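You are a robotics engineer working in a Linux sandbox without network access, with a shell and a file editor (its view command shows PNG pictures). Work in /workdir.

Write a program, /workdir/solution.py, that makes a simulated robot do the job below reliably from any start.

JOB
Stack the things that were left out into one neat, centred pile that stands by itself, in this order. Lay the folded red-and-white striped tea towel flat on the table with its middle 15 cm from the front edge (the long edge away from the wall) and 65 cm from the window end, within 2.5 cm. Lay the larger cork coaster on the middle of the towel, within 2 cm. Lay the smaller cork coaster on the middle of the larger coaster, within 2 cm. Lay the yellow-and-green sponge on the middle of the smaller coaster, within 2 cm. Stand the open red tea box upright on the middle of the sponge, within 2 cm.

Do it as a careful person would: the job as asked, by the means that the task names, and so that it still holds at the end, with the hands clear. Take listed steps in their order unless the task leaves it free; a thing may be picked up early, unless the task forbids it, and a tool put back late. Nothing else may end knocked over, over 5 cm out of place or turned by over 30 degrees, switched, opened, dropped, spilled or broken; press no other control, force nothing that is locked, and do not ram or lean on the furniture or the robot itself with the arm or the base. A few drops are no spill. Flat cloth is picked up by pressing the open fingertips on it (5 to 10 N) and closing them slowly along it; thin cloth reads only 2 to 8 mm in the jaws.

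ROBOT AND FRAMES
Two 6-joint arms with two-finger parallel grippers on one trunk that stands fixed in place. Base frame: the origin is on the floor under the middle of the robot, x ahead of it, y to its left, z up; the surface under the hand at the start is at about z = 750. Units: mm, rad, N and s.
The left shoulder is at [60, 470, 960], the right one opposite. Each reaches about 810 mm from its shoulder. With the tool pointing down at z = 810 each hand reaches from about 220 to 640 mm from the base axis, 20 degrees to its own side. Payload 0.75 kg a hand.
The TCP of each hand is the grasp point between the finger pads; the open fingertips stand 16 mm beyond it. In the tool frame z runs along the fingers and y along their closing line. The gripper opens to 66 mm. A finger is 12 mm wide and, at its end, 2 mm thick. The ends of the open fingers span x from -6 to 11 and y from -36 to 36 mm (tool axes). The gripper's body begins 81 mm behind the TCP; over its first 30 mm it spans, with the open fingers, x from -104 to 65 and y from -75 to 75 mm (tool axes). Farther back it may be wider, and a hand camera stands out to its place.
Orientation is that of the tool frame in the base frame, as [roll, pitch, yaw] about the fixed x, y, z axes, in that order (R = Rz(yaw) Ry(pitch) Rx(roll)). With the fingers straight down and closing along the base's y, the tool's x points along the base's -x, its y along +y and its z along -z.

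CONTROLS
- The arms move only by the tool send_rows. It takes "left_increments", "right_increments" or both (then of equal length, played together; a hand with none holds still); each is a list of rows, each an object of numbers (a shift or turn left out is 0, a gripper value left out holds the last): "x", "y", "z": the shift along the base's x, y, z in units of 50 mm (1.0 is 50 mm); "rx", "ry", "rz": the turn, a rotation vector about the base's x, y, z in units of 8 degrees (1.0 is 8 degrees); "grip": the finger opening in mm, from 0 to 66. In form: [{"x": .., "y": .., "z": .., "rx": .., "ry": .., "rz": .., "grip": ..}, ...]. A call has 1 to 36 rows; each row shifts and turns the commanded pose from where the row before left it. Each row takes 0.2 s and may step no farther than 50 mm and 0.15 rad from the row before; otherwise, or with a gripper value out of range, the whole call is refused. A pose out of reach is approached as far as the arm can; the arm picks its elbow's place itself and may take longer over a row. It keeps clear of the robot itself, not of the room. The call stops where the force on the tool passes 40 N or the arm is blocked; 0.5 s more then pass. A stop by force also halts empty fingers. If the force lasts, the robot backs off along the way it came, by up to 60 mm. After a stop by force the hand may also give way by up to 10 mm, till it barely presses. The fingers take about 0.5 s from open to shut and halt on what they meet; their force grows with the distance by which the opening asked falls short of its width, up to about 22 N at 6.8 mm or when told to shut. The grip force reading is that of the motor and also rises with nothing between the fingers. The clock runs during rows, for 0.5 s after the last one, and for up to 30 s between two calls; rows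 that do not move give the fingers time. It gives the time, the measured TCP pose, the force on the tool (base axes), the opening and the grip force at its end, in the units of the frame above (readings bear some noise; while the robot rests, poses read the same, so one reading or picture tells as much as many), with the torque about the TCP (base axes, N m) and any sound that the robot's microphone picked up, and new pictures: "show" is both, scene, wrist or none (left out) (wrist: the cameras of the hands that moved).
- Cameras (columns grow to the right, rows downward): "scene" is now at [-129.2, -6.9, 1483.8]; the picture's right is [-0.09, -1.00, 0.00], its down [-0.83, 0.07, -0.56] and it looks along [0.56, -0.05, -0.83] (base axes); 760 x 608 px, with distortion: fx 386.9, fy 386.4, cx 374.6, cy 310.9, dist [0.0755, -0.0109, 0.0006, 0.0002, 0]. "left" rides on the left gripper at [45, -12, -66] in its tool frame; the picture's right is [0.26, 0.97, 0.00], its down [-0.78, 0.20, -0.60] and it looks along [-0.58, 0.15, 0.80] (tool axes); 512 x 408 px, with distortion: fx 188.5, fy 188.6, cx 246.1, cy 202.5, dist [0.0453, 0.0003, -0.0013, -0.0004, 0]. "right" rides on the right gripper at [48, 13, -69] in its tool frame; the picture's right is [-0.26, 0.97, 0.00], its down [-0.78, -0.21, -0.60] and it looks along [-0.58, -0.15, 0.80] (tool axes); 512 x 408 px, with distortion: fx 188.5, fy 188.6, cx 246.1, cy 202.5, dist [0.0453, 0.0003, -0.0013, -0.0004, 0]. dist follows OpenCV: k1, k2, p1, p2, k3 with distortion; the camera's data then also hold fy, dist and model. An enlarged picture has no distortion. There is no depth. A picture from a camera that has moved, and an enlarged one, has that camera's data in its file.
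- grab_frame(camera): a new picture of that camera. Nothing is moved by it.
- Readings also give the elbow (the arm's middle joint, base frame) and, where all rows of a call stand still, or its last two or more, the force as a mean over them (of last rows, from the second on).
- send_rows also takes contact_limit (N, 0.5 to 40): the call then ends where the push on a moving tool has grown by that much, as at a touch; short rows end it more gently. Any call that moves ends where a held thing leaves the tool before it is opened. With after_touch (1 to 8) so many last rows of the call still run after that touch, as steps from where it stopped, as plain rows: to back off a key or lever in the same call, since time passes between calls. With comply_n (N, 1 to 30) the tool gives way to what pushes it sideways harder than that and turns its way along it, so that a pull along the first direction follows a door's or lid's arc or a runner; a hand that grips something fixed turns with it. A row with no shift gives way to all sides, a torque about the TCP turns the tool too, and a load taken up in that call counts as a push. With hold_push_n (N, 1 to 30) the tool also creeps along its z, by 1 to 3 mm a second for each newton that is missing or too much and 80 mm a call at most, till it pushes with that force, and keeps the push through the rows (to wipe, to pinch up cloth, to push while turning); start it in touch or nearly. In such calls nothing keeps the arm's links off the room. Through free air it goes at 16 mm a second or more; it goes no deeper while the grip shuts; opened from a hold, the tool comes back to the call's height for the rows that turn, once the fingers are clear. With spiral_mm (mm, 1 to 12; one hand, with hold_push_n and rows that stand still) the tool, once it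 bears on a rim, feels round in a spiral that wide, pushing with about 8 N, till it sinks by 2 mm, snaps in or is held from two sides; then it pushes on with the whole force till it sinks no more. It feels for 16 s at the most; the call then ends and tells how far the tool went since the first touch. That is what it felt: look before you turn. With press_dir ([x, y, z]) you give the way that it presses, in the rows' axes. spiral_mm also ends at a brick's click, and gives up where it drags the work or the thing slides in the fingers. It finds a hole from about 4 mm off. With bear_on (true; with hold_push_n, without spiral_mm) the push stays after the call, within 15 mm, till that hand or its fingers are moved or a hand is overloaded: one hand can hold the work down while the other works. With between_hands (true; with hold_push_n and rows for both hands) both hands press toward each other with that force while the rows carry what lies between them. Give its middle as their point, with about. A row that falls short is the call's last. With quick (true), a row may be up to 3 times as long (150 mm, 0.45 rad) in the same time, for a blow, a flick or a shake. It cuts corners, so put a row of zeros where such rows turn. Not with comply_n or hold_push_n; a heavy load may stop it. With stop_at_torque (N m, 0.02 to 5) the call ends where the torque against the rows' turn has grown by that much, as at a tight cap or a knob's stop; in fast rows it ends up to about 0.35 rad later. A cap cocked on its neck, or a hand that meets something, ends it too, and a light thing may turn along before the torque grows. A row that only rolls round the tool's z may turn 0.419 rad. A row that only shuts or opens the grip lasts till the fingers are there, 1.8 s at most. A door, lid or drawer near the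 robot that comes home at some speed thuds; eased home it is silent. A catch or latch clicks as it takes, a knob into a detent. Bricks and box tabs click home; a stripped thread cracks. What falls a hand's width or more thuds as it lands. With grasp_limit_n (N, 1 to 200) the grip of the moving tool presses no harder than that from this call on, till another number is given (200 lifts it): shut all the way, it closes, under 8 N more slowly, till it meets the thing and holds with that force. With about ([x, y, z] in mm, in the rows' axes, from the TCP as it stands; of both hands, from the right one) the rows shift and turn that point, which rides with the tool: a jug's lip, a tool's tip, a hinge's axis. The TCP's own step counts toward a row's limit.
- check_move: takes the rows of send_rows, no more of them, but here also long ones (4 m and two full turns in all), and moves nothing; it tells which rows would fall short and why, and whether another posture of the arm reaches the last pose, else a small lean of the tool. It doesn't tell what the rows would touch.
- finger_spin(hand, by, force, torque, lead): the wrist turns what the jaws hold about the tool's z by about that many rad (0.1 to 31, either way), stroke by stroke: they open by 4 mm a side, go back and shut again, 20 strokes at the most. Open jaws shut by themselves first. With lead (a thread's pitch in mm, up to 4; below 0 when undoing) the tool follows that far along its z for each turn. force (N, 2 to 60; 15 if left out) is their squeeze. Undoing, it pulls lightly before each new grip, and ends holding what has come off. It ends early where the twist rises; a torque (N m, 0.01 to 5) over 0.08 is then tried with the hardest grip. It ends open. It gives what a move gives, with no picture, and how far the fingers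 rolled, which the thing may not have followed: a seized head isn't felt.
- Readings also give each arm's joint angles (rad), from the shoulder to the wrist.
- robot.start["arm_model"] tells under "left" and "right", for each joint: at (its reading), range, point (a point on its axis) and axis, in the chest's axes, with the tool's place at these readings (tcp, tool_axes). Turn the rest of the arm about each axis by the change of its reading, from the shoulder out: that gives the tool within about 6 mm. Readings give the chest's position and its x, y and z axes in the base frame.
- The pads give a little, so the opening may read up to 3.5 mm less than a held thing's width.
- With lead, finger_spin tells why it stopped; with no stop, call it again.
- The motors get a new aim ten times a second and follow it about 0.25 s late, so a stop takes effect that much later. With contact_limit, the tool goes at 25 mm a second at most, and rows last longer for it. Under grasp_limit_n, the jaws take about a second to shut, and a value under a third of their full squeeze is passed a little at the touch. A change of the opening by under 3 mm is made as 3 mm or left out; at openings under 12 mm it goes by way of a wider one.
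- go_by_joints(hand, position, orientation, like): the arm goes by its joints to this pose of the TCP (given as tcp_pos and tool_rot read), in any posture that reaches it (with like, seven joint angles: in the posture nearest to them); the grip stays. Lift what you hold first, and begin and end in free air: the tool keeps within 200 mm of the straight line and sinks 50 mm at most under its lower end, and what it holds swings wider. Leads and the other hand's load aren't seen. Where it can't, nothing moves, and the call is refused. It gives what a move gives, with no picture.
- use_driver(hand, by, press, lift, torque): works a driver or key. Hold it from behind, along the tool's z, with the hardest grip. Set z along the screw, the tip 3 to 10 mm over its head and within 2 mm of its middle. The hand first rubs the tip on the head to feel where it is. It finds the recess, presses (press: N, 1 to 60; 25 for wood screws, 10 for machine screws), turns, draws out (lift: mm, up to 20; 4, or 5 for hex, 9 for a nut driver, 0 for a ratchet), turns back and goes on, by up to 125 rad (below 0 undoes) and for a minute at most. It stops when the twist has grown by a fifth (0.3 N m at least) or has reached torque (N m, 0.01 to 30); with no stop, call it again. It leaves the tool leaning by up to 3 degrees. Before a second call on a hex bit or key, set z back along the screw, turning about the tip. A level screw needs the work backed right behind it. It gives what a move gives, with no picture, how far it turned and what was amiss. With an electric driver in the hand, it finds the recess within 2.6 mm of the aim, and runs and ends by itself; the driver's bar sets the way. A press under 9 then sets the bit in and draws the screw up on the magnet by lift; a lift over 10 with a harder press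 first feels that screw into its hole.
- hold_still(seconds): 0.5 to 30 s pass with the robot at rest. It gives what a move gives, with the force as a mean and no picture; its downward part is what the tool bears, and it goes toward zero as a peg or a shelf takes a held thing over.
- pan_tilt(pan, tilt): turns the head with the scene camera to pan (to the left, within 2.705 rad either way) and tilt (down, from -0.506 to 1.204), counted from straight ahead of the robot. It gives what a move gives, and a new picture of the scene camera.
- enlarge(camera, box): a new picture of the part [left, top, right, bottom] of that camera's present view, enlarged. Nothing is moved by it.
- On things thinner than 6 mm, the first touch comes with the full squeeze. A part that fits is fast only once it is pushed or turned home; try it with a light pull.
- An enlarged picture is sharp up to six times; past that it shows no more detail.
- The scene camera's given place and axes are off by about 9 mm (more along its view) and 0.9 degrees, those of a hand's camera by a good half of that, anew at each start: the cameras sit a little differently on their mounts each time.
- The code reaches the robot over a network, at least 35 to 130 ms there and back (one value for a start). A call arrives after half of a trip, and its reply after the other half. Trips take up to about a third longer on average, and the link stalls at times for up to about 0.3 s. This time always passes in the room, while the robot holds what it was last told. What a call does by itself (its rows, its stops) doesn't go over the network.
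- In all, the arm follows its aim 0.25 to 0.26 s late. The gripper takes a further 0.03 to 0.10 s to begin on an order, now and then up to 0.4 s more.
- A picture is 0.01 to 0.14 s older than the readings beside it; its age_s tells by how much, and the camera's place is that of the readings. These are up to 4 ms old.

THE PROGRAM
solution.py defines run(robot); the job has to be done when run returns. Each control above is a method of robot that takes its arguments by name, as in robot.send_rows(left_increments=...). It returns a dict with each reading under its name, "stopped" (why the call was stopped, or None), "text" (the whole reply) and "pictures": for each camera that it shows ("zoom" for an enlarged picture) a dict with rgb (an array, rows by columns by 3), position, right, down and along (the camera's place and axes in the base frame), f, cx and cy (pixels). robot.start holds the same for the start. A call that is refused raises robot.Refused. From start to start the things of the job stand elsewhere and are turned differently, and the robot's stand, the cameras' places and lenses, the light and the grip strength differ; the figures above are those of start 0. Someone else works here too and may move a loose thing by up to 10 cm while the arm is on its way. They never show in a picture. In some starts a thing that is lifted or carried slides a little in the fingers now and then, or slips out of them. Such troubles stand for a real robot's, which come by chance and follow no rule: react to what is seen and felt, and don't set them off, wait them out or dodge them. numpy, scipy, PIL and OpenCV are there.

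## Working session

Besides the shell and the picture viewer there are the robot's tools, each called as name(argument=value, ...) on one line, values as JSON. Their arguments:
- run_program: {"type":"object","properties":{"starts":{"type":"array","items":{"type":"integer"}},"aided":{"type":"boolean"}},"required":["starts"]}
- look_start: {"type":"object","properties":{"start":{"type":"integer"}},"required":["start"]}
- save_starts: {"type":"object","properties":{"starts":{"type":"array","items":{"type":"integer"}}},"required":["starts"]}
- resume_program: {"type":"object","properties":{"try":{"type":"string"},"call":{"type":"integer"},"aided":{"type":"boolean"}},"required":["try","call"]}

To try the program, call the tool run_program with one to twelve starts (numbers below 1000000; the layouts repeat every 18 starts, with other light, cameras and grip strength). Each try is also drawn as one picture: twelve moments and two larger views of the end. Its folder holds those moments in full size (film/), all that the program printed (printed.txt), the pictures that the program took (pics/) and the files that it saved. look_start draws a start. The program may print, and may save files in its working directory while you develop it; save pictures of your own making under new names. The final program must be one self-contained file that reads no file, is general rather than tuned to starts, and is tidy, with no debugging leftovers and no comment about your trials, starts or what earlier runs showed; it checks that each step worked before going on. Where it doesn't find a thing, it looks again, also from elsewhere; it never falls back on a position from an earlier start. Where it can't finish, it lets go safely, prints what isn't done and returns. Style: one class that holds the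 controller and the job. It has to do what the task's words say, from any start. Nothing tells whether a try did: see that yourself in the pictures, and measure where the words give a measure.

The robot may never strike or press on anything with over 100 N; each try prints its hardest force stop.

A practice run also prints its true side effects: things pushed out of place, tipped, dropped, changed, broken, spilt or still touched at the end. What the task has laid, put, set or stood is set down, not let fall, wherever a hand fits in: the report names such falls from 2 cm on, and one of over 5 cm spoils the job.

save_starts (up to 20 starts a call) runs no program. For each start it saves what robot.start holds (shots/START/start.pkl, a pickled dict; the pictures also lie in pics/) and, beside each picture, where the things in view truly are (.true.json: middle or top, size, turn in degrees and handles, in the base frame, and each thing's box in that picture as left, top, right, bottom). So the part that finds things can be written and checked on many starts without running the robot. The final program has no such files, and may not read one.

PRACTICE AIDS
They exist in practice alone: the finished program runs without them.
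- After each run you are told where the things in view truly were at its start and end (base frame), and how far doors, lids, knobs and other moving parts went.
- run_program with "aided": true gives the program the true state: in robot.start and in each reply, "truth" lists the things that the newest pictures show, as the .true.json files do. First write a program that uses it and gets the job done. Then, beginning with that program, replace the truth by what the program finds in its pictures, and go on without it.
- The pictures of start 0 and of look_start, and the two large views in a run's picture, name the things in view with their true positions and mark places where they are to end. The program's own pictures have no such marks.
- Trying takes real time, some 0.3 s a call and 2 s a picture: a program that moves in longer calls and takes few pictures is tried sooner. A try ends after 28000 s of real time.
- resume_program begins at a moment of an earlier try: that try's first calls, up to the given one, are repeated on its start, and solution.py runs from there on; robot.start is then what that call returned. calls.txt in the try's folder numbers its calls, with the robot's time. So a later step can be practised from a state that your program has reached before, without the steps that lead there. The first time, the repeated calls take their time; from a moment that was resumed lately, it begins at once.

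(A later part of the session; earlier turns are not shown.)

```bash
cd /workdir/dev; sed -n 800,1200p final.py
```

```text
            self.play({'left': [{}] * 8}, **pressing)
            for _ in range(3):
                tip, rot = self.pose('left')
                self.play({'left': rows_for(at_height(place - towel.at, 0), UP * spin, 10.) + [{}]}, **pressing)
                moved = at_height(self.pose('left')[0] - tip, 0)
                towel, spin = self.measure(TOWEL, towel.at + moved, turn(UP * spin) @ towel.rot, least=.25), 0.
                if not towel or apart(towel.at, place) < 5:
                    break
        finally:
            self.lift_off('left')

    def lay_towel(self, towel):
        """Slides the towel, which lies flat already, to its place and squares it to the table."""
        if self.goal is None:
            self.goal = self.find_goal(towel)
        self.slide_towel(towel, self.goal, -wrap(bearing(towel.rot[:, 0]), TOWEL.period))

    def follow_towel(self):
        """Looks where the pile's towel is now, and tells how far that is from its place."""
        before = self.pile[0][1]
        now = self.measure(TOWEL, before.at, before.rot, 70., least=.3) or self.find(TOWEL)
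        if apart(now.at, before.at) > 5:
            spin = turn(UP * wrap(bearing(now.rot[:, 0]) - bearing(before.rot[:, 0]), TOWEL.period))
            self.pile = [(kind, Record(at=now.at + spin @ (seen.at - before.at), rot=spin @ seen.rot))
                         for kind, seen in self.pile]
        return apart(now.at, self.goal)

    # ------------------------------------------------------------ carrying

    def take_hold(self, hand):
        self.holder, self.trail = hand, []
        self.check_hold(hand)

    def in_hand(self, hand, seen):
        """How a thing sits in the hand."""
        tip, rot = self.pose(hand)
        return Record(at=rot.T @ (seen.at - tip), rot=rot.T @ seen.rot)

    def carry(self, hand, kind, held, spin=0.):
        """Carries the held thing low over the table, forth or back first, and lifts it only beside the pile.

        On the way it is turned by half of spin; the hand's orientation for the whole turn is returned.
        """
        tip, rot = self.pose(hand)
        (x, y, z), target = tip + rot @ held.at, self.top()
        side, high = np.clip(y, target[1] - 190, target[1] + 190), target[2] + kind.half + 26
        if side == y:
            way = [(x, y, high), (target[0], y, high)]
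        else:
            way = [(x, y, z + 28), (target[0], y, z + 28), (target[0], side, z + 28), (target[0], side, high)]
        for leg, place in enumerate(way):
            turned = turn(UP * spin / 2 * min(leg, 1)) @ rot
            self.move(hand, place - turned @ held.at, turned, step=12., free=False)
        return turn(UP * spin) @ rot

    def watch(self, hand, kind, held, freedom=1.):
        """How the thing sits in the hand now, as far as the scene camera can tell."""
        tip, rot = self.pose(hand)
        rise, *tilt = freedom * np.array(kind.play)
        seen = self.measure(kind, tip + rot @ held.at, rot @ held.rot, 28., rise, tilt, least=.3)
        return self.in_hand(hand, seen) if seen else held

    def lower(self, hand, kind, held, rot, normal, gaps, azimuth=None):
        """Lowers the held thing on to the pile by way of the gaps, correcting for how it sits."""
        for gap in gaps:
            rot = onto((rot @ held.rot)[:, 2], normal) @ rot
            if azimuth is not None:
                rot = turn(UP * wrap(azimuth - bearing((rot @ held.rot)[:, 0]), kind.period)) @ rot
            tip = self.top() + (depth(kind, rot @ held.rot) + gap) * UP - rot @ held.at
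            if gap == gaps[-1]:
                self.move(hand, tip, rot, step=4., free=False)
            else:
                self.settle(hand, tip, rot, 2.5)
                held = self.watch(hand, kind, held, 1. if gap == gaps[0] else .3)
        return held

    # ------------------------------------------------------------ coasters

    def pinch_coaster(self, hand, coaster, azimuth, opening):
        """Takes a coaster by a free part of its rim, with the fingers nearly in its plane, and lifts it."""
        normal = coaster.rot[:, 2]
        rot, inward = onto(UP, normal) @ rim_tool(hand, azimuth, 20 * DEG), onto(UP, normal) @ heading(azimuth)
        self.swing_to(hand, at_height(coaster.at - 110 * inward + 60 * normal, 960), rot)
        self.grip(hand, opening)
        for back, up, span in ((105, 50, 42.), (72, 10, 14.), (58, 3, 10.)):
            self.settle(hand, coaster.at - back * inward + up * normal, rot, span / 4, step=12.)
            self.hand_look(hand, COASTER, coaster, span)
        self.settle(hand, coaster.at - 40.5 * inward + .5 * normal, rot, 2., step=6.)
        self.grip(hand, *(width for width in (50, 38, 28, 20, 14, 0) if width < opening), wait=4, grasp_limit_n=200)
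        self.take_hold(hand)
        self.underway = True
        self.move(hand, self.pose(hand)[0] + 50 * at_height(normal, 1), rot, step=10., free=False)
        return Record(at=41 * UP, rot=onto(UP, LEFT * SIDE[hand]))

    def set_down_coaster(self, hand, held, azimuth):
        """Lays the pinched coaster on the pile far rim first and draws the fingers out from it."""
        inward, rot = heading(azimuth), rim_tool(hand, azimuth, 24 * DEG)
        self.lower(hand, COASTER, held, rot, turn(24 * DEG * np.cross(UP, inward)) @ UP, (90, 14, -3))
        tip, rot = self.pose(hand)
        self.holder, self.underway = None, False
        self.move(hand, tip + 6 * inward, rot, count=15, grip=60, free=False)
        self.move(hand, tip - 25 * inward + 3 * UP, rot, step=5., free=False)
        self.move(hand, tip - 35 * inward + 70 * UP, rot, grip=OPEN)
        self.swing_to(hand, tip - 35 * inward + 170 * UP, rim_tool(hand, azimuth, 50 * DEG))

    def lay_coaster(self, coaster):
        """Takes a coaster from the stand whose top it overhangs, or from where it has fallen."""
        if coaster.at[2] < RAISED:
            self.underway = True
            box = self.find(BOX)
            posts = self.stands + [box.at + k * lengthwise(box) + BOX.half * UP for k in (-40, 0, 40)]
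            return (self.lay_leaning_coaster if tilt_of(coaster) > STEEP else self.lay_flat_coaster)(coaster, posts)
        held = self.pinch_coaster('left', coaster, bearing(coaster.at - SHOULDER['left']) - 13 * DEG, OPEN)
        rot = rim_tool('left', -50 * DEG, 24 * DEG)
        self.move('left', at_height(self.top(), self.pose('left')[0][2] - 20) - rot @ held.at, rot, free=False)
        self.set_down_coaster('left', held, -50 * DEG)

    # ------------------------------------------------------------ fallen coasters

    def lay_leaning_coaster(self, coaster, posts):
        """Pinches a coaster that leans on a stand by its side, with the hand that has room there."""
        normal, frame = coaster.rot[:, 2], onto(UP, coaster.rot[:, 2])

        def ease_of_pinch(hand, aside):
            azimuth = bearing(normal) + aside * DEG
            tips = [coaster.at + frame @ (up * UP - back * heading(azimuth)) for back, up in ((41, 0), (105, 50))]
            room = room_for(hand, tips, frame @ rim_tool(hand, azimuth, 20 * DEG), posts)
            return room, room - abs(abs(aside) - 20 - .6 * tilt_of(coaster) / DEG) / 5

        def ease_of_laying(azimuth):
            tips = [self.top() - 37 * heading(azimuth) + 20 * UP]
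            return room_for(hand, tips, rim_tool(hand, azimuth, 24 * DEG), posts) + abs(azimuth)

        hand, aside = max(product(SIDE, range(-78, 79, 6)), key=lambda way: ease_of_pinch(*way)[1])
        if ease_of_pinch(hand, aside)[0] < -8:
            raise RuntimeError('the hands have no room at the coaster')
        azimuth = max(SIDE[hand] * DEG * np.array([5, 20, 35, 50]), key=ease_of_laying)
        held = self.pinch_coaster(hand, coaster, bearing(normal) + aside * DEG, 26.)
        tip, rot = self.pose(hand)
        self.swing_to(hand, at_height(tip, 980), rot)
        self.swing_to(hand, self.top() - 37 * heading(azimuth) + 190 * UP, rim_tool(hand, azimuth, 24 * DEG))
        self.set_down_coaster(hand, held, azimuth)

    def under_towel(self, point, margin):
        """Whether a point on the table is covered by the towel or within a margin of it."""
        towel = self.pile[0][1]
        beyond = np.abs((point - towel.at) @ towel.rot)[:2] - 78
        return point[2] < towel.at[2] and np.linalg.norm(np.maximum(beyond, 0)) < margin

    def point_at(self, hand, coaster, spot, rot, lookout):
        """Brings the shut fingers to just above a spot at a flat coaster, seen first from above the lookout."""
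        under = [body(COASTER, seen) for _, seen in self.pile[1:] if apart(seen.at, coaster.at) < 60]
        cork = reshaped(COASTER, (np.vstack([body(COASTER, coaster)] + under) - coaster.at) @ coaster.rot)
        self.swing_to(hand, self.in_reach(hand, lookout + 170 * UP, rot), rot)
        self.move(hand, self.in_reach(hand, lookout + 125 * UP, rot), rot, grip=OPEN)
        self.hand_look(hand, cork, coaster, 42.)
        self.grip(hand, 0, grasp_limit_n=200)
        self.settle(hand, lookout + 40 * UP, rot, 4., step=12.)
        self.hand_look(hand, cork, coaster, 14.)
        self.settle(hand, spot + 16 * UP, rot, 2.5, step=8.)

    def best_clasp(self, coaster, posts):
        """For each hand, its way outward from the coaster and how it leans; nothing if they have no room.

        The hands must be nearly level with each other, within reach and clear of the posts.
        """
        def leans(hand, angle):
            outward = heading((angle - 90 * SIDE[hand]) * DEG)
            slope = abs(outward @ coaster.rot[:, 2])
            tips = [place + 55 * outward for place in (coaster.at, self.top())]
            if self.under_towel(coaster.at + 62 * onto(UP, coaster.rot[:, 2]) @ outward, 8):
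                return
            for out, back in product((12, 22, 32), (0, 12, 24)):
                rot = Rotation.from_euler('xyz', [SIDE[hand] * out, -back, angle], True).as_matrix() @ DOWN
                yield Record(outward=outward, rot=rot, out=out, room=room_for(hand, tips, rot, posts),
                             strain=(abs(out - 24) + back + abs(angle) / 2 + 100 * slope) / 30)

        pairs = [(left, right) for angle in range(-60, 46, 15)
                 for left, right in product(leans('left', angle), leans('right', angle)) if left.out + right.out > 40]
        best = max((pair for pair in pairs if min(lean.room for lean in pair) > 0), default=(),
                   key=lambda pair: min(lean.room for lean in pair) - sum(lean.strain for lean in pair))
        return dict(zip(SIDE, best))

    def make_room(self, coaster, posts):
        """Slides the towel out of the way or, once that is done, pushes the coaster to where it can be clasped."""
        towel, aside = self.pile[0][1], self.goal + [-30, 100, 0]
        if apart(towel.at, aside) > 30:
            return self.slide_towel(towel, aside)
        pushers = list(product(SIDE, [tool(azimuth * DEG, pitch * DEG) for pitch in (75, 62)
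                                      for azimuth in (0, -20, 20, -40, 40, -60, 60)]))
        options = []
        for angle, length in product(range(0, 360, 15), (30, 55, 80, 105)):
            way = heading(angle * DEG)
            end, tips = coaster.at + length * way, [coaster.at + k * way for k in (-66, length - 52)]
            clear = all(apart((coaster.at + end) / 2, post) > min(apart(coaster.at, post), 95) for post in posts)
            clasp = clear and not self.under_towel(end, 50) and self.best_clasp(Record(at=end, rot=np.eye(3)), posts)
            if clasp:
                room, hand, rot = max(((room_for(hand, tips, rot, posts), hand, rot) for hand, rot in pushers),
                                      key=lambda pusher: pusher[0])
                options.append((min(room, *(lean.room for lean in clasp.values())), length, hand, rot, tips))
        if not any(option[0] > 0 for option in options):
            raise RuntimeError('the hands have no room at the coaster')
        _, _, hand, rot, (start, end) = max(options, key=lambda option: option[0] - option[1] / 40)
        self.point_at(hand, coaster, start, rot, coaster.at - 30 * heading(bearing(rot[:, 2])))
        self.touch_down(hand, start, rot)
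        self.move_both({hand: end - start}, 4.)
        self.move_both({hand: 8 * unit(start - end) + 30 * UP}, 6.)

    def touch_down(self, hand, spot, rot):
        """Lowers the fingertips past a spot till they barely press on what is under it."""
        for deep in (4, 7, 10, 13):
            self.move(hand, spot - deep * UP, rot, step=4., free=False)
            if self.pose(hand)[0][2] > spot[2] - deep + 2:
                break

    def clasp_coaster(self, coaster, clasp):
        """Sets the shut fingers of both hands down beside a coaster and presses them on its rim."""
        rims = {hand: coaster.at + 62 * onto(UP, coaster.rot[:, 2]) @ lean.outward for hand, lean in clasp.items()}
        for hand, lean in clasp.items():
            self.point_at(hand, coaster, rims[hand], lean.rot, rims[hand])
        for hand, lean in clasp.items():
            self.touch_down(hand, rims[hand], lean.rot)
        for inward in (13, 2, 2, 2, 2, 2, 2):
            self.move_both({hand: -inward * lean.outward for hand, lean in clasp.items()}, 3.)
            if sum((self.tcp(hand)[0] - self.wish[hand][0]) @ lean.outward for hand, lean in clasp.items()) > 5.5:
                return
        raise RuntimeError('the coaster is not between the hands')

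    def lay_flat_coaster(self, coaster, posts):
        """Lifts a coaster that has no free rim between both hands and lays it on the pile."""
        coaster = self.measure(COASTER, coaster.at, coaster.rot, 12., 4., (8, 8), least=.2) or coaster
        clasp = self.best_clasp(coaster, posts)
        if not clasp:
            return self.make_room(coaster, posts)
        self.clasp_coaster(coaster, clasp)
        place = at_height(coaster.at, max(self.top()[2], coaster.at[2]) + 22)
        self.move_both({hand: place - coaster.at - 50 * UP * (onto(UP, coaster.rot[:, 2]) @ lean.outward)
                        for hand, lean in clasp.items()}, 6.)
        for gap in (20, 8):
            seen = self.measure(COASTER, place, None, 20., 6., (10, 10), least=.2) or Record(at=place, rot=np.eye(3))
            if seen.at[2] < place[2] - 14:
                raise RuntimeError('the coaster has not come along')
            place = self.top() + (depth(COASTER, seen.rot) / 2 + gap) * UP
            self.move_both(dict.fromkeys(SIDE, place - seen.at), 6.)
        self.move_both({hand: 22 * lean.outward for hand, lean in clasp.items()}, 4.)
        self.underway = False

    # ------------------------------------------------------------ sponge

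    def best_corner(self, sponge):
        """A top corner of the sponge and the tool's orientation for it.

        Best is one that faces the robot and the pile, within reach and clear of the coasters' stands.
        """
        options = []
        for signs in np.array([[1, 1, 0], [1, -1, 0], [-1, 1, 0], [-1, -1, 0]]):
            corner = sponge.at + sponge.rot @ (signs * [48, 33, 0]) + SPONGE.half * UP
            inward = heading(bearing(-sponge.rot @ signs))
            crowded = any(apart(corner, stand) < 130 for stand in self.stands)
            for pitch in (76, 64, 52):
                rot = tool(bearing(inward), pitch * DEG)
                far = stretch('left', corner + 26 * inward + 50 * UP - rot @ TIP, rot) > .97
                options.append((pitch + inward @ [40, 12, 0] - 200 * crowded - 400 * far, corner, inward, rot))
        return max(options, key=lambda option: option[0])[1:]

    def take_sponge(self, sponge):
        """Pinches the sponge across a corner, as it is as wide as the open jaws."""
        corner, inward, rot = self.best_corner(sponge)
        self.swing_to('left', self.in_reach('left', corner + 150 * UP, rot), rot)
        self.grip('left', OPEN)
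        for up, span in ((50, 42.), (12, 14.)):
            self.settle('left', corner + 20 * inward + up * UP, rot, span / 4)
            self.hand_look('left', SPONGE, sponge, span)
        self.settle('left', corner + 20 * inward - 24 * UP, rot, 2.5, step=6.)
        self.move('left', corner + 26 * inward - 24 * UP, rot, step=4., free=False)
        self.grip('left', 50, 38)
        if self.squeeze('left') < 2.8:
            self.grip('left', 33)
        self.take_hold('left')
        return self.in_hand('left', sponge)

    def release_sponge(self, held):
        """Backs out of the sponge's corner and sees that it doesn't cling to a finger."""
        self.holder = None
        tip, rot = self.pose('left')
        outward = -heading(bearing(rot[:, 2]))
        for _ in range(3):
            self.grip('left', 46, 56, OPEN)
            lying = self.measure(SPONGE, self.top() + SPONGE.half * UP, rot @ held.rot, least=.25)
            self.move('left', tip + 14 * outward + 3 * UP, rot, step=4., free=False)
            self.move('left', tip + 22 * outward + 22 * UP, rot, step=6., free=False)
            again = lying and self.measure(SPONGE, lying.at, lying.rot, least=.25)
            if not lying or (again and apart(again.at, lying.at) < 9):
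                return
            self.move('left', tip + 14 * outward, rot, step=6., free=False)
            self.move('left', tip, rot, step=4., free=False)
            self.grip('left', 50)
        raise RuntimeError('the sponge clings to a finger')

    def lay_sponge(self, sponge):
        """Lays the sponge along the table, turned so that the hand ends on its own side of the pile."""
        held = self.take_sponge(sponge)
        azimuth = bearing(self.pose('left')[1][:, 2])
        spin = wrap(azimuth - bearing(sponge.rot[:, 0]), 180 * DEG) - 90 * DEG - azimuth
        rot = self.carry('left', SPONGE, held, spin)
        self.release_sponge(self.lower('left', SPONGE, held, rot, UP, (26, 12, 2), 90 * DEG))

    # ------------------------------------------------------------ tea box

    def aim_right_hand(self, rot):
        """Learns where the right hand really is from one look at the sponge on the pile."""
        above = self.top() + [-10, -70, 170]
        self.swing_to('right', self.in_reach('right', above, rot), rot)
        if self.right_aim is None:
            self.move('right', self.top() + [0, -25, 70], rot, grip=OPEN)
            self.hand_look('right', *self.pile[-1], 42.)
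            self.right_aim = self.skew['right'], self.offset['right']
            self.move('right', self.in_reach('right', above, rot), rot)
        self.skew['right'], self.offset['right'] = self.right_aim

    def lay_box(self, box):
        """Carries the open box by its near wall and stands it along the sponge."""
        along = lengthwise(box)
        rot = tool(bearing(along), 62 * DEG)
        wall = box.at - 28 * np.cross(along, UP) + BOX.half * UP
        self.aim_right_hand(rot)
        self.move('right', self.in_reach('right', wall + 100 * UP, rot), rot, step=30.)
        self.move('right', wall + 50 * UP, rot, grip=42)
        self.settle('right', wall + 18 * UP, rot, 2.5)
        self.confirm(BOX, box, 6)
        self.move('right', wall - 22 * UP, rot, step=6., free=False)
        self.grip('right', 0, wait=7, grasp_limit_n=10)
        self.take_hold('right')
        held = self.in_hand('right', box)
        rot = self.carry('right', BOX, held)
        self.lower('right', BOX, held, rot, UP, (26, 9, -3), bearing(self.pile[-1][1].rot[:, 0]))
        self.holder = None
        self.grip('right', 16, 23, 30)
        tip, rot = self.pose('right')
        self.move('right', tip + 60 * UP, rot, step=6., free=False)

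    # ------------------------------------------------------------ the job

    def let_go(self):
        """Puts back what a hand still holds, the way it came, and takes the hands away."""
        holder, self.holder = self.holder, None
        if holder and self.holds(holder):
            for tip, rot in reversed(self.trail):
                self.move(holder, tip, rot, step=10., free=False)
            self.grip(holder, min(self.opening(holder) + 25, OPEN))
        for hand in SIDE:
            tip, rot = self.pose(hand)
            if tip[2] < 920:
                self.move(hand, self.in_reach(hand, tip - 45 * rot[:, 2], rot), rot, step=8., free=False)
            self.park(hand)

    def stack(self, kind, lay):
        """Lays a thing on the pile, and anew until it is seen to lie centred there.

        A low pile that has been shifted is drawn back by its towel.
        """
        seen = astray = None
        for _ in range(TRIES):
            try:
                if astray:
                    self.slide_towel(self.pile[0][1], self.goal)
                else:
                    lay(seen or self.find(kind))
            except RuntimeError as trouble:
                print('Looking again, as %s.' % trouble)
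            self.let_go()
            astray = (kind is COASTER or kind is SPONGE) and self.follow_towel() > CENTRED + 5 and not self.underway
            seen = self.goal is not None and self.on_pile(kind)
            if seen and apart(seen.at, self.top()) < CENTRED and not self.underway and not astray:
                self.pile.append((kind, seen))
                return
        raise RuntimeError('the %s does not come to its place' % kind.name)

    def run(self):
        ways = [self.lay_towel, self.lay_coaster, self.lay_coaster, self.lay_sponge, self.lay_box]
        try:
            self.calibrate()
            for kind, lay in zip(ORDER, ways):
                self.stack(kind, lay)
            if self.follow_towel() > CENTRED + 10:
                raise RuntimeError('the pile has shifted from its place')
            print('The pile stands.')
        except RuntimeError as trouble:
            with suppress(RuntimeError):
                self.let_go()
            print('Not done, as %s.' % trouble)
            for kind in ORDER[len(self.pile):]:
                print('Not in its place: %s.' % kind.name)


def run(robot):
    PileJob(robot).run()
```

```bash
cd /workdir/dev; cat tail.py; cat x5.py; cat x6.py; cat mk.py; cat ed.py; cat res.py; cat show.py
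```

```text
# ======== development tail (not part of the final program) ========
import re, pickle, traceback, time
np.set_printoptions(precision=1, suppress=True, linewidth=200)
_LOG, _VIEWS, _T = [], [], {}
def _say(*a): _LOG.append(re.sub(r'\[ +', '[', re.sub(' +', ' ', ' '.join(str(x) for x in a))))
_fit, _make, _edge = fit, make_view, table_edge
def make_view(p):
    v = _make(p); v.no = len(_VIEWS); _VIEWS.append(dict(picture=p, fits=[], state=_T.get('state'), truth=_T.get('truth'), call=_T.get('n'))); return v
def fit(view, mask, parts, at, rot, *a, **k):
    r = _fit(view, mask, parts, at, rot, *a, **k); V = _VIEWS[view.no]
    V['blind'] = np.packbits(view.blind > 0); V['cam'] = (view.position, view.axes)
    V['fits'].append(dict(px=[outline(view, r.at + p @ r.rot.T)[1] for p in parts], at=r.at, rot=r.rot, at0=at, rot0=rot, support=r.support, share=r.share)); return r
def table_edge(*a, **k):
    r = _edge(*a, **k); _say('   edge', r.at, r.normal * 100); return r
def _brief(x):
    if isinstance(x, Record):
        if hasattr(x, 'name'): return x.name
        if hasattr(x, 'no'): return 'view%d' % x.no
        if hasattr(x, 'at'): return '<%s yaw %.0f tilt %.1f%s>' % (x.at, bearing(x.rot[:, 0]) / DEG, np.arccos(np.clip(x.rot[2, 2], -1, 1)) / DEG, ' sup %.2f sh %.2f' % (x.support, x.share) if hasattr(x, 'share') else '')
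    if isinstance(x, np.ndarray) and x.ndim == 2: return 'R'
    if isinstance(x, dict): return ' '.join('%s out %s z %s w %.0f' % (h[0], l.outward[:2], l.rot[:, 2] * 100, l.room) for h, l in x.items())
    if isinstance(x, list): return '[' + ', '.join(_brief(y) for y in x) + ']'
    return str(x)
def _true(kind, near):
    c = [t for t in _T.get('truth') or [] if kind.name in t['name']]
    if not c: return ''
    t = min(c, key=lambda t: np.linalg.norm(np.array(t['centre']) - near)); return 'TRUE %s yaw %s tilt %s' % (t['centre'], t.get('yaw'), t.get('tilt'))
def _wrap(name):
    f = getattr(PileJob, name)
    def g(self, *a, **k):
        if name.startswith(('lay_', 'take_s', 'pinch', 'slide', 'let_go', 'lower', 'clasp', 'make_room', 'point_at', 'set_down', 'release')): _say('==', name, *map(_brief, [x for x in a[:3] if not isinstance(x, list)]))
        try: r = f(self, *a, **k)
        except Exception as e:
            if not getattr(e, 'told', 0): _say('!!', name, repr(e)); e.told = 1
            raise
        if name in ('move', 'swing_to', 'grip'):
            h = a[0]; _say('  #%d' % _T['n'], name, h[0], self.pose(h)[0], '' if name == 'grip' else self.pose(h)[0] - a[1], 'F', np.round(self.state[h + '_wrist_force']), 'op', self.opening(h), self.state[h + '_grasp_force'], np.round(self.joints(h) / DEG).astype(int))
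        elif name == 'move_both':
            for h in SIDE: _say('  #%d' % _T['n'], 'both', h[0], self.pose(h)[0], self.tcp(h)[0] - self.wish[h][0], 'F', np.round(self.state[h + '_wrist_force']))
        elif name == 'measure': _say(' v%d measure' % (len(_VIEWS) - 1), a[0].name, 'exp', a[1], _brief(r), _true(a[0], a[1]))
        elif name == 'hand_look': F = _VIEWS[-1]['fits'][-1]; _say(' v%d look' % (len(_VIEWS) - 1), a[1].name, 'off', self.offset[a[0]], 'skew', turn_of(self.skew[a[0]]) / DEG, 'sup %.2f sh %.2f' % (F['support'], F['share']), 'mount %.2f' % self.mount[a[0]].share, self.mount[a[0]].at)
        elif name == 'calibrate': _say('head', turn_of(self.head_turn) / DEG * 10, self.head_shift)
        elif name in ('find_goal', 'watch'): _say('  ', name, _brief(r))
        elif name == 'measure_fallen': _say('  ', name, _brief(a[0]), '->', r and '%s n %s hover %.0f' % (r.at, r.rot[:, 2] * 100, self.hover(r)))
        return r
    setattr(PileJob, name, g)
for _n in [n for n in vars(PileJob) if n in ('move', 'swing_to', 'grip', 'measure', 'hand_look', 'hand_view', 'calibrate', 'find_goal', 'watch', 'slide_towel', 'let_go', 'lower') or n.startswith(('lay_', 'take_s', 'pinch', 'clasp_c', 'move_both', 'make_room', 'point_at', 'set_down', 'release', 'measure_fallen'))]: _wrap(_n)
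_call = PileJob.call
def _logged(self, control, **k):
    r = _call(self, control, **k); _T['n'] = _T.get('n', 0) + 1; _T['state'] = {k: v for k, v in self.state.items() if k not in ('pictures', 'text', 'truth', 'arm_model')}
    if r.get('pictures'): _T['truth'] = r.get('truth')
    if r.get('stopped'): _say('  STOP', r['stopped'][:75], '|', r['text'][:0])
    if 'out of reach' in r.get('text', ''): _say('  STOP short', [l[:150] for l in r['text'].split('\n') if 'out of reach' in l])
    if 'sound' in r and r['sound']: _say('  SOUND', r['sound'])
    return r
PileJob.call = _logged
def run(robot):
    job = PileJob(robot)
    try: (EXPERIMENT if 'EXPERIMENT' in globals() else PileJob.run)(job)
    except Exception: _say(traceback.format_exc()); print(traceback.format_exc()[-400:])
    finally:
        _say('t', job.state['t']); open('log.txt', 'w').write('\n'.join(_LOG) + '\n')
        for V in _VIEWS: V['picture'] = dict(V['picture'], rgb=cv2.imencode('.png', V['picture']['rgb'])[1])
        pickle.dump(_VIEWS, open('views.pkl', 'wb'))
def EXPERIMENT(job):
    job.let_go()
    for h in SIDE: job.grip(h, OPEN)
    job.calibrate()
    towel = job.find(TOWEL); job.goal = at_height(towel.at, TABLE); job.pile = [(TOWEL, towel)]
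    x0 = round((towel.at[0] - 150) / 50) * 50
    T = [np.array(t['centre']) for t in _T['truth'] if 'towel' in t['name']][0]; d = at_height(towel.at - T, 0)
    job.stands = [np.array([x0 + 300, -100, 848.]) + d, np.array([x0 + 350, 70, 853.]) + d]
    job.survey()
    if not any(t['centre'][2] > 840 for t in _T['truth'] if 'coaster' in t['name']): job.pile.append((COASTER, job.measure(COASTER, job.top() + 3 * UP)))
    job.underway = True
    try:
        job.stack(COASTER, job.lay_coaster); print('laid')
    except RuntimeError as e: print('FAILED', e)
def EXPERIMENT(job):
    rng = np.random.RandomState(int(abs(job.tcp('left')[0].sum()) * 10))
    done, play = set(), job.play
    def slipping(rows, **k):
        own = rows.get('left', [])
        if job.holder == 'left' and job.underway and len(own) > 11 and len(job.pile) not in done:
            done.add(len(job.pile)); n = int(rng.uniform(.3, .95) * len(own)); _say('== opening in row', n, 'of', len(own))
            own[n]['grip'] = 14.; play({'left': own[:n + 3]}); job.aim['left'] = job.tcp('left'); job.grip('left', 0)
            job.check_hold('left')
        return play(rows, **k)
    job.play = slipping
    del ORDER[3:]
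    job.run()
import sys
s=open('/workdir/dev/final.py').read()
if 'clean' not in sys.argv:
    s+=open('/workdir/dev/tail.py').read()
    for f in sys.argv[1:]: s+='\n'+open(f).read()
open('/workdir/solution.py','w').write(s); compile(s,'solution.py','exec')
import re
P='/workdir/dev/final.py'
def rep(a,b,n=1):
    s=open(P).read(); assert s.count(a)>=1,('missing',a[:60]); assert n==0 or s.count(a)==n,('count',s.count(a),a[:60]); open(P,'w').write(s.replace(a,b))
def fn(name,new):
    """replace a def (module level or method) by new text"""
    s=open(P).read(); m=re.search(r'^( *)def %s\(.*\n'%name,s,re.M); assert m,name; ind=m.group(1)
    e=re.compile(r'\n+(?= {0,%d}[^ \n)])'%len(ind)).search(s,m.end()); end=e.start()+1 if e else len(s)
    new=new.strip('\n')
    if not new: end=e.end()
    open(P,'w').write(s[:m.start()]+(new+'\n' if new else '')+s[end:])
# python3 dev/res.py RUNPREFIX : troubles per run
import sys,glob,pickle,numpy as np,re
for d in sorted(sum((glob.glob(f'/workdir/runs/{a}*') for a in sys.argv[1:]),[])):
    L=open(d+'/log.txt').read().split('\n')
    print(d.split('/')[-1], [(i,l[:80]) for i,l in enumerate(L) if l.startswith(('!!',' STOP',' SOUND'))], L[-2])
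# python3 dev/show.py RUNDIR cols width v1 v2-v5 ...
import sys; sys.path.insert(0,'/workdir/dev')
from ds import *
def views(run):
    V=pickle.load(open(f'/workdir/runs/{run}/views.pkl','rb'))
    for v in V: v['picture']['rgb']=cv2.imdecode(v['picture']['rgb'],1)
    return V
def drawn(v):
    im=v['picture']['rgb'].copy()
    if 'blind' in v:
        b=np.unpackbits(v['blind'])[:im.shape[0]*im.shape[1]].reshape(im.shape[:2]); cv2.drawContours(im,cv2.findContours(b,cv2.RETR_LIST,cv2.CHAIN_APPROX_NONE)[0],-1,(60,60,255),1)
    for f in v['fits']:
        for px in f['px']:
            for p in px[::2]: cv2.circle(im,tuple(np.int32(np.round(p))),1,(0,255,255),-1)
    return im
if __name__=='__main__':
    ims=[];lab=[]; cols,w=int(sys.argv[1]),int(sys.argv[2])
    for a in sys.argv[3:]:
        if '_' in a: V=views(a); r=a; continue
        for i in (range(int(a.split('-')[0]),min(int(a.split('-')[1])+1,len(V))) if '-' in a else [int(a)]):
            ims.append(drawn(V[i])); lab.append(f'{r[-8:]} v{i} '+' '.join('%.2f'%f['share'] for f in V[i]['fits']))
    sheet(ims,cols,w,labels=lab)
```

```bash
cd /workdir; cat runs/047_start9/log.txt | cut -c1-220 | tail -70
```

```text
== let_go
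 #1 grip l [320.5 430.4 1056.6] F [3. -0. 3.] op 66.0 0.2 [9 -18 106 0 91 8]
 #2 grip r [317.5 -432.5 1055.1] F [2. -1. -2.] op 66.0 0.1 [8 -18 107 0 91 8]
 v6 measure sponge exp [598.7 259.3 758.1] <[586.5 251.8 769.8] yaw 90 tilt 0.0 sup 0.99 sh 0.99> TRUE [581.0, 247.0, 766.0] yaw None tilt None
head [-7.5 2.1 3.7] [-0. -0. -3.8]
 v8 measure tea towel exp [458.7 53.2 758.5] <[456.6 45.7 758. ] yaw -1 tilt 0.1 sup 0.81 sh 0.81> TRUE [451.0, 41.0, 758.0] yaw -91.0 tilt 0
 v10 measure coaster exp [456.6 45.7 769.5] <[473.6 49.9 769.5] yaw -0 tilt 0.0 sup 0.88 sh 0.88> TRUE [468.0, 45.0, 770.0] yaw -86.0 tilt 0
 v12 measure coaster exp [217.3 -380.7 819. ] None TRUE [468.0, 45.0, 770.0] yaw -86.0 tilt 0
 v13 measure coaster exp [217.3 -380.7 819. ] None TRUE [468.0, 45.0, 770.0] yaw -86.0 tilt 0
 measure_fallen <[217.3 -380.7 819. ] yaw -30 tilt 86.8 sup 0.86 sh 0.86> -> None
 v14 measure coaster exp [528.7 103.1 786.7] <[550. 106.4 760.4] yaw -178 tilt 100.6 sup 1.00 sh 0.86> TRUE [543.0, 101.0, 766.0] yaw -94.0 tilt 15
 v15 measure coaster exp [528.7 103.1 786.7] <[551.4 106.6 762.3] yaw -172 tilt 14.6 sup 1.00 sh 0.86> TRUE [543.0, 101.0, 766.0] yaw -94.0 tilt 15
 measure_fallen <[528.7 103.1 786.7] yaw -176 tilt 104.3 sup 0.83 sh 0.83> -> [551.4 106.6 762.3] n [24.4 6.1 96.8] hover 2
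== lay_coaster <[551.4 106.6 762.3] yaw -172 tilt 14.6 sup 1.00 sh 0.86>
 v17 measure tea box exp [342.6 -323. 788.9] <[340.8 -323. 789. ] yaw 90 tilt 0.1 sup 0.87 sh 0.87> TRUE [335.0, -327.0, 789.0] yaw -90.0 tilt 0
== lay_flat_coaster <[551.4 106.6 762.3] yaw -172 tilt 14.6 sup 1.00 sh 0.86>
 v18 measure coaster exp [551.4 106.6 762.3] <[551.8 106.7 761.9] yaw -158 tilt 14.5 sup 0.99 sh 0.86> TRUE [543.0, 101.0, 766.0] yaw -94.0 tilt 15
== clasp_coaster <[551.8 106.7 761.9] yaw -158 tilt 14.5 sup 0.99 sh 0.86> l out [0.3 1. ] z [-9.7 -36.2 -92.7] w 12 r out [-0.3 -1. ] z [47. 42.3 -77.5] w 12
== point_at left <[551.8 106.7 761.9] yaw -158 tilt 14.5 sup 0.99 sh 0.86> [566.9 166.4 754.3]
 #22 swing_to l [558.7 171.8 925.1] [0.4 0.3 0.2] F [-24. 11. -4.] op 66.0 0.0 [23 50 37 22 90 9]
 #23 move l [565.3 166.8 875.8] [-1.6 0.5 -3.5] F [-13. 6. 2.] op 66.0 0.1 [23 54 39 22 85 7]
 v19 look coaster off [-7.4 -7.5 4.6] skew [-2. 0.1 0.5] sup 0.84 sh 0.84 mount 0.66 [0.3 1.1 6.1]
 #25 grip l [572.7 173.7 869.7] F [-2. 2. 3.] op 0.0 23.0 [23 54 39 22 85 7]
 #26 move l [569.2 166.8 796.1] [2.3 0.4 1.9] F [5. -1. 5.] op 0.0 23.6 [25 57 46 21 74 4]
 v20 look coaster off [-7.9 -4.8 3.2] skew [-0.8 -0.5 0.2] sup 0.79 sh 0.65 mount 0.66 [0.3 1.1 6.1]
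 #28 move l [567.3 167.8 770.7] [0.4 1.4 0.4] F [0. -1. 4.] op 0.0 22.9 [24 59 49 22 71 2]
== point_at right <[551.8 106.7 761.9] yaw -158 tilt 14.5 sup 0.99 sh 0.86> [536.7 47.1 769.4]
 #29 swing_to r [536.4 46.7 941. ] [-0.3 -0.4 1.5] F [-18. -22. -1.] op 66.0 0.1 [48 50 39 -5 52 58]
 #30 move r [536.2 46.5 893.8] [-0.4 -0.6 -0.7] F [3. 2. 7.] op 66.0 0.0 [48 51 46 -6 44 60]
 v21 look coaster off [-3.5 -14.2 -0.1] skew [-1.3 -3. 0.5] sup 0.94 sh 0.60 mount 0.67 [5.7 2.4 0.4]
 #32 grip r [539.1 61.5 890.4] F [2. 3. 6.] op 0.0 26.1 [48 51 47 -6 44 59]
 #33 move r [537.2 46.3 809.6] [0.5 -0.8 0.1] F [2. 3. 6.] op 0.0 25.9 [47 54 57 -2 31 58]
 v22 look coaster off [0.7 -14.2 -0.3] skew [-2.1 -3.6 0.8] sup 0.86 sh 0.70 mount 0.67 [5.7 2.4 0.4]
 #35 move r [536.4 47.7 784.6] [-0.3 0.6 -0.9] F [-16. -17. 5.] op 0.0 26.0 [47 58 55 0 30 57]
 #36 move l [567.7 166.6 750.5] [0.8 0.3 0.3] F [-21. 10. 5.] op 0.0 23.3 [24 61 48 23 70 1]
 #37 move l [567. 166.5 747.5] [0.1 0.1 0.3] F [15. -4. 5.] op 0.0 23.6 [24 61 49 23 69 1]
 #38 move l [568.1 166. 747.8] [1.2 -0.3 3.5] F [-23. 12. 7.] op 0.0 22.6 [24 61 48 23 69 1]
 #39 move r [537.5 48.1 768.2] [0.8 1. 2.7] F [-2. -2. 6.] op 0.0 25.2 [46 59 55 0 27 57]
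 #40 both l [568.8 158.8 747.8] [5.1 5. 3.5] F [-18. 11. 5.]
 #40 both r [540.8 57.5 766.4] [0.7 -2.2 1. ] F [-17. -20. 5.]
 #41 both l [565. 152.9 785.2] [1.4 -1. 2.1] F [-2. 1. -8.]
 #41 both r [540.2 59.6 792.7] [0.1 -0.1 0.7] F [21. 21. -10.]
 v23 measure coaster exp [551.8 106.7 794.5] <[524. 99.4 792.9] yaw -1 tilt 15.8 sup 1.00 sh 0.50> TRUE [543.0, 101.0, 766.0] yaw -95.0 tilt 15
 #43 both l [513.8 103.3 792.7] [0.6 -1. 2.2] F [23. -14. -5.]
 #43 both r [490.2 10.9 799.4] [0.5 0.7 -0.1] F [16. 17. -7.]
 v24 measure coaster exp [473.6 49.9 800.3] <[523.2 102.6 794.2] yaw 1 tilt 15.1 sup 0.77 sh 0.38> TRUE [468.0, 47.0, 770.0] yaw -86.0 tilt 0
 #45 both l [463.6 49.7 786.9] [-0.1 -1.8 2.6] F [19. -14. -6.]
 #45 both r [440.9 -41.6 793.8] [0.8 1. 0.5] F [11. 12. -8.]
 #46 both l [469.3 71.6 787.2] [-0. -1.2 2.9] F [20. -15. -5.]
 #46 both r [435.4 -63.1 795.1] [0.9 0.7 1.7] F [9. 12. -9.]
== let_go
 #47 move l [473.8 87.8 831. ] [0.3 -0.2 2.1] F [18. -14. -6.] op 0.0 23.3 [36 43 67 23 64 11]
 #48 move l [475.2 90.6 953.1] [1.5 2.8 3.1] F [10. -7. -3.] op 0.0 23.4 [36 37 54 20 81 18]
 #49 swing_to l [319.9 430.1 1055.6] [-0.1 0.1 0.6] F [10. -3. 4.] op 0.0 23.8 [11 -19 107 -1 92 10]
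 #50 move r [414.8 -83.2 831.2] [0.5 -0.1 0.7] F [11. 10. -10.] op 0.0 25.5 [46 23 113 -4 6 61]
 #51 move r [413.6 -85.1 948.2] [-1.2 -2. -1.8] F [1. 1. -10.] op 0.0 25.4 [46 10 106 -1 26 58]
 #52 swing_to r [319.9 -429.3 1054.1] [-0.1 0.7 -0.9] F [12. 4. 4.] op 0.0 25.5 [9 -18 107 0 91 9]
 v25 measure tea towel exp [456.6 45.7 758. ] <[457.2 47. 757.6] yaw -1 tilt 0.2 sup 0.87 sh 0.81> TRUE [451.0, 42.0, 758.0] yaw -91.0 tilt 0
 v27 measure coaster exp [641.9 -455.2 799.7] None TRUE [468.0, 47.0, 770.0] yaw -86.0 tilt 0
 v28 measure coaster exp [520.6 102.3 785.3] None TRUE [543.0, 101.0, 766.0] yaw -95.0 tilt 15
 v29 measure coaster exp [229.1 -244.8 837.8] None TRUE [468.0, 47.0, 770.0] yaw -86.0 tilt 0
 v30 measure coaster exp [473.6 49.9 775.5] None TRUE [468.0, 47.0, 770.0] yaw -86.0 tilt 0
 v31 measure coaster exp [473.6 49.9 775.5] <[473.7 51.6 775.4] yaw 3 tilt 0.1 sup 0.56 sh 0.56> TRUE [468.0, 47.0, 770.0] yaw -86.0 tilt 0
t 210.3
```

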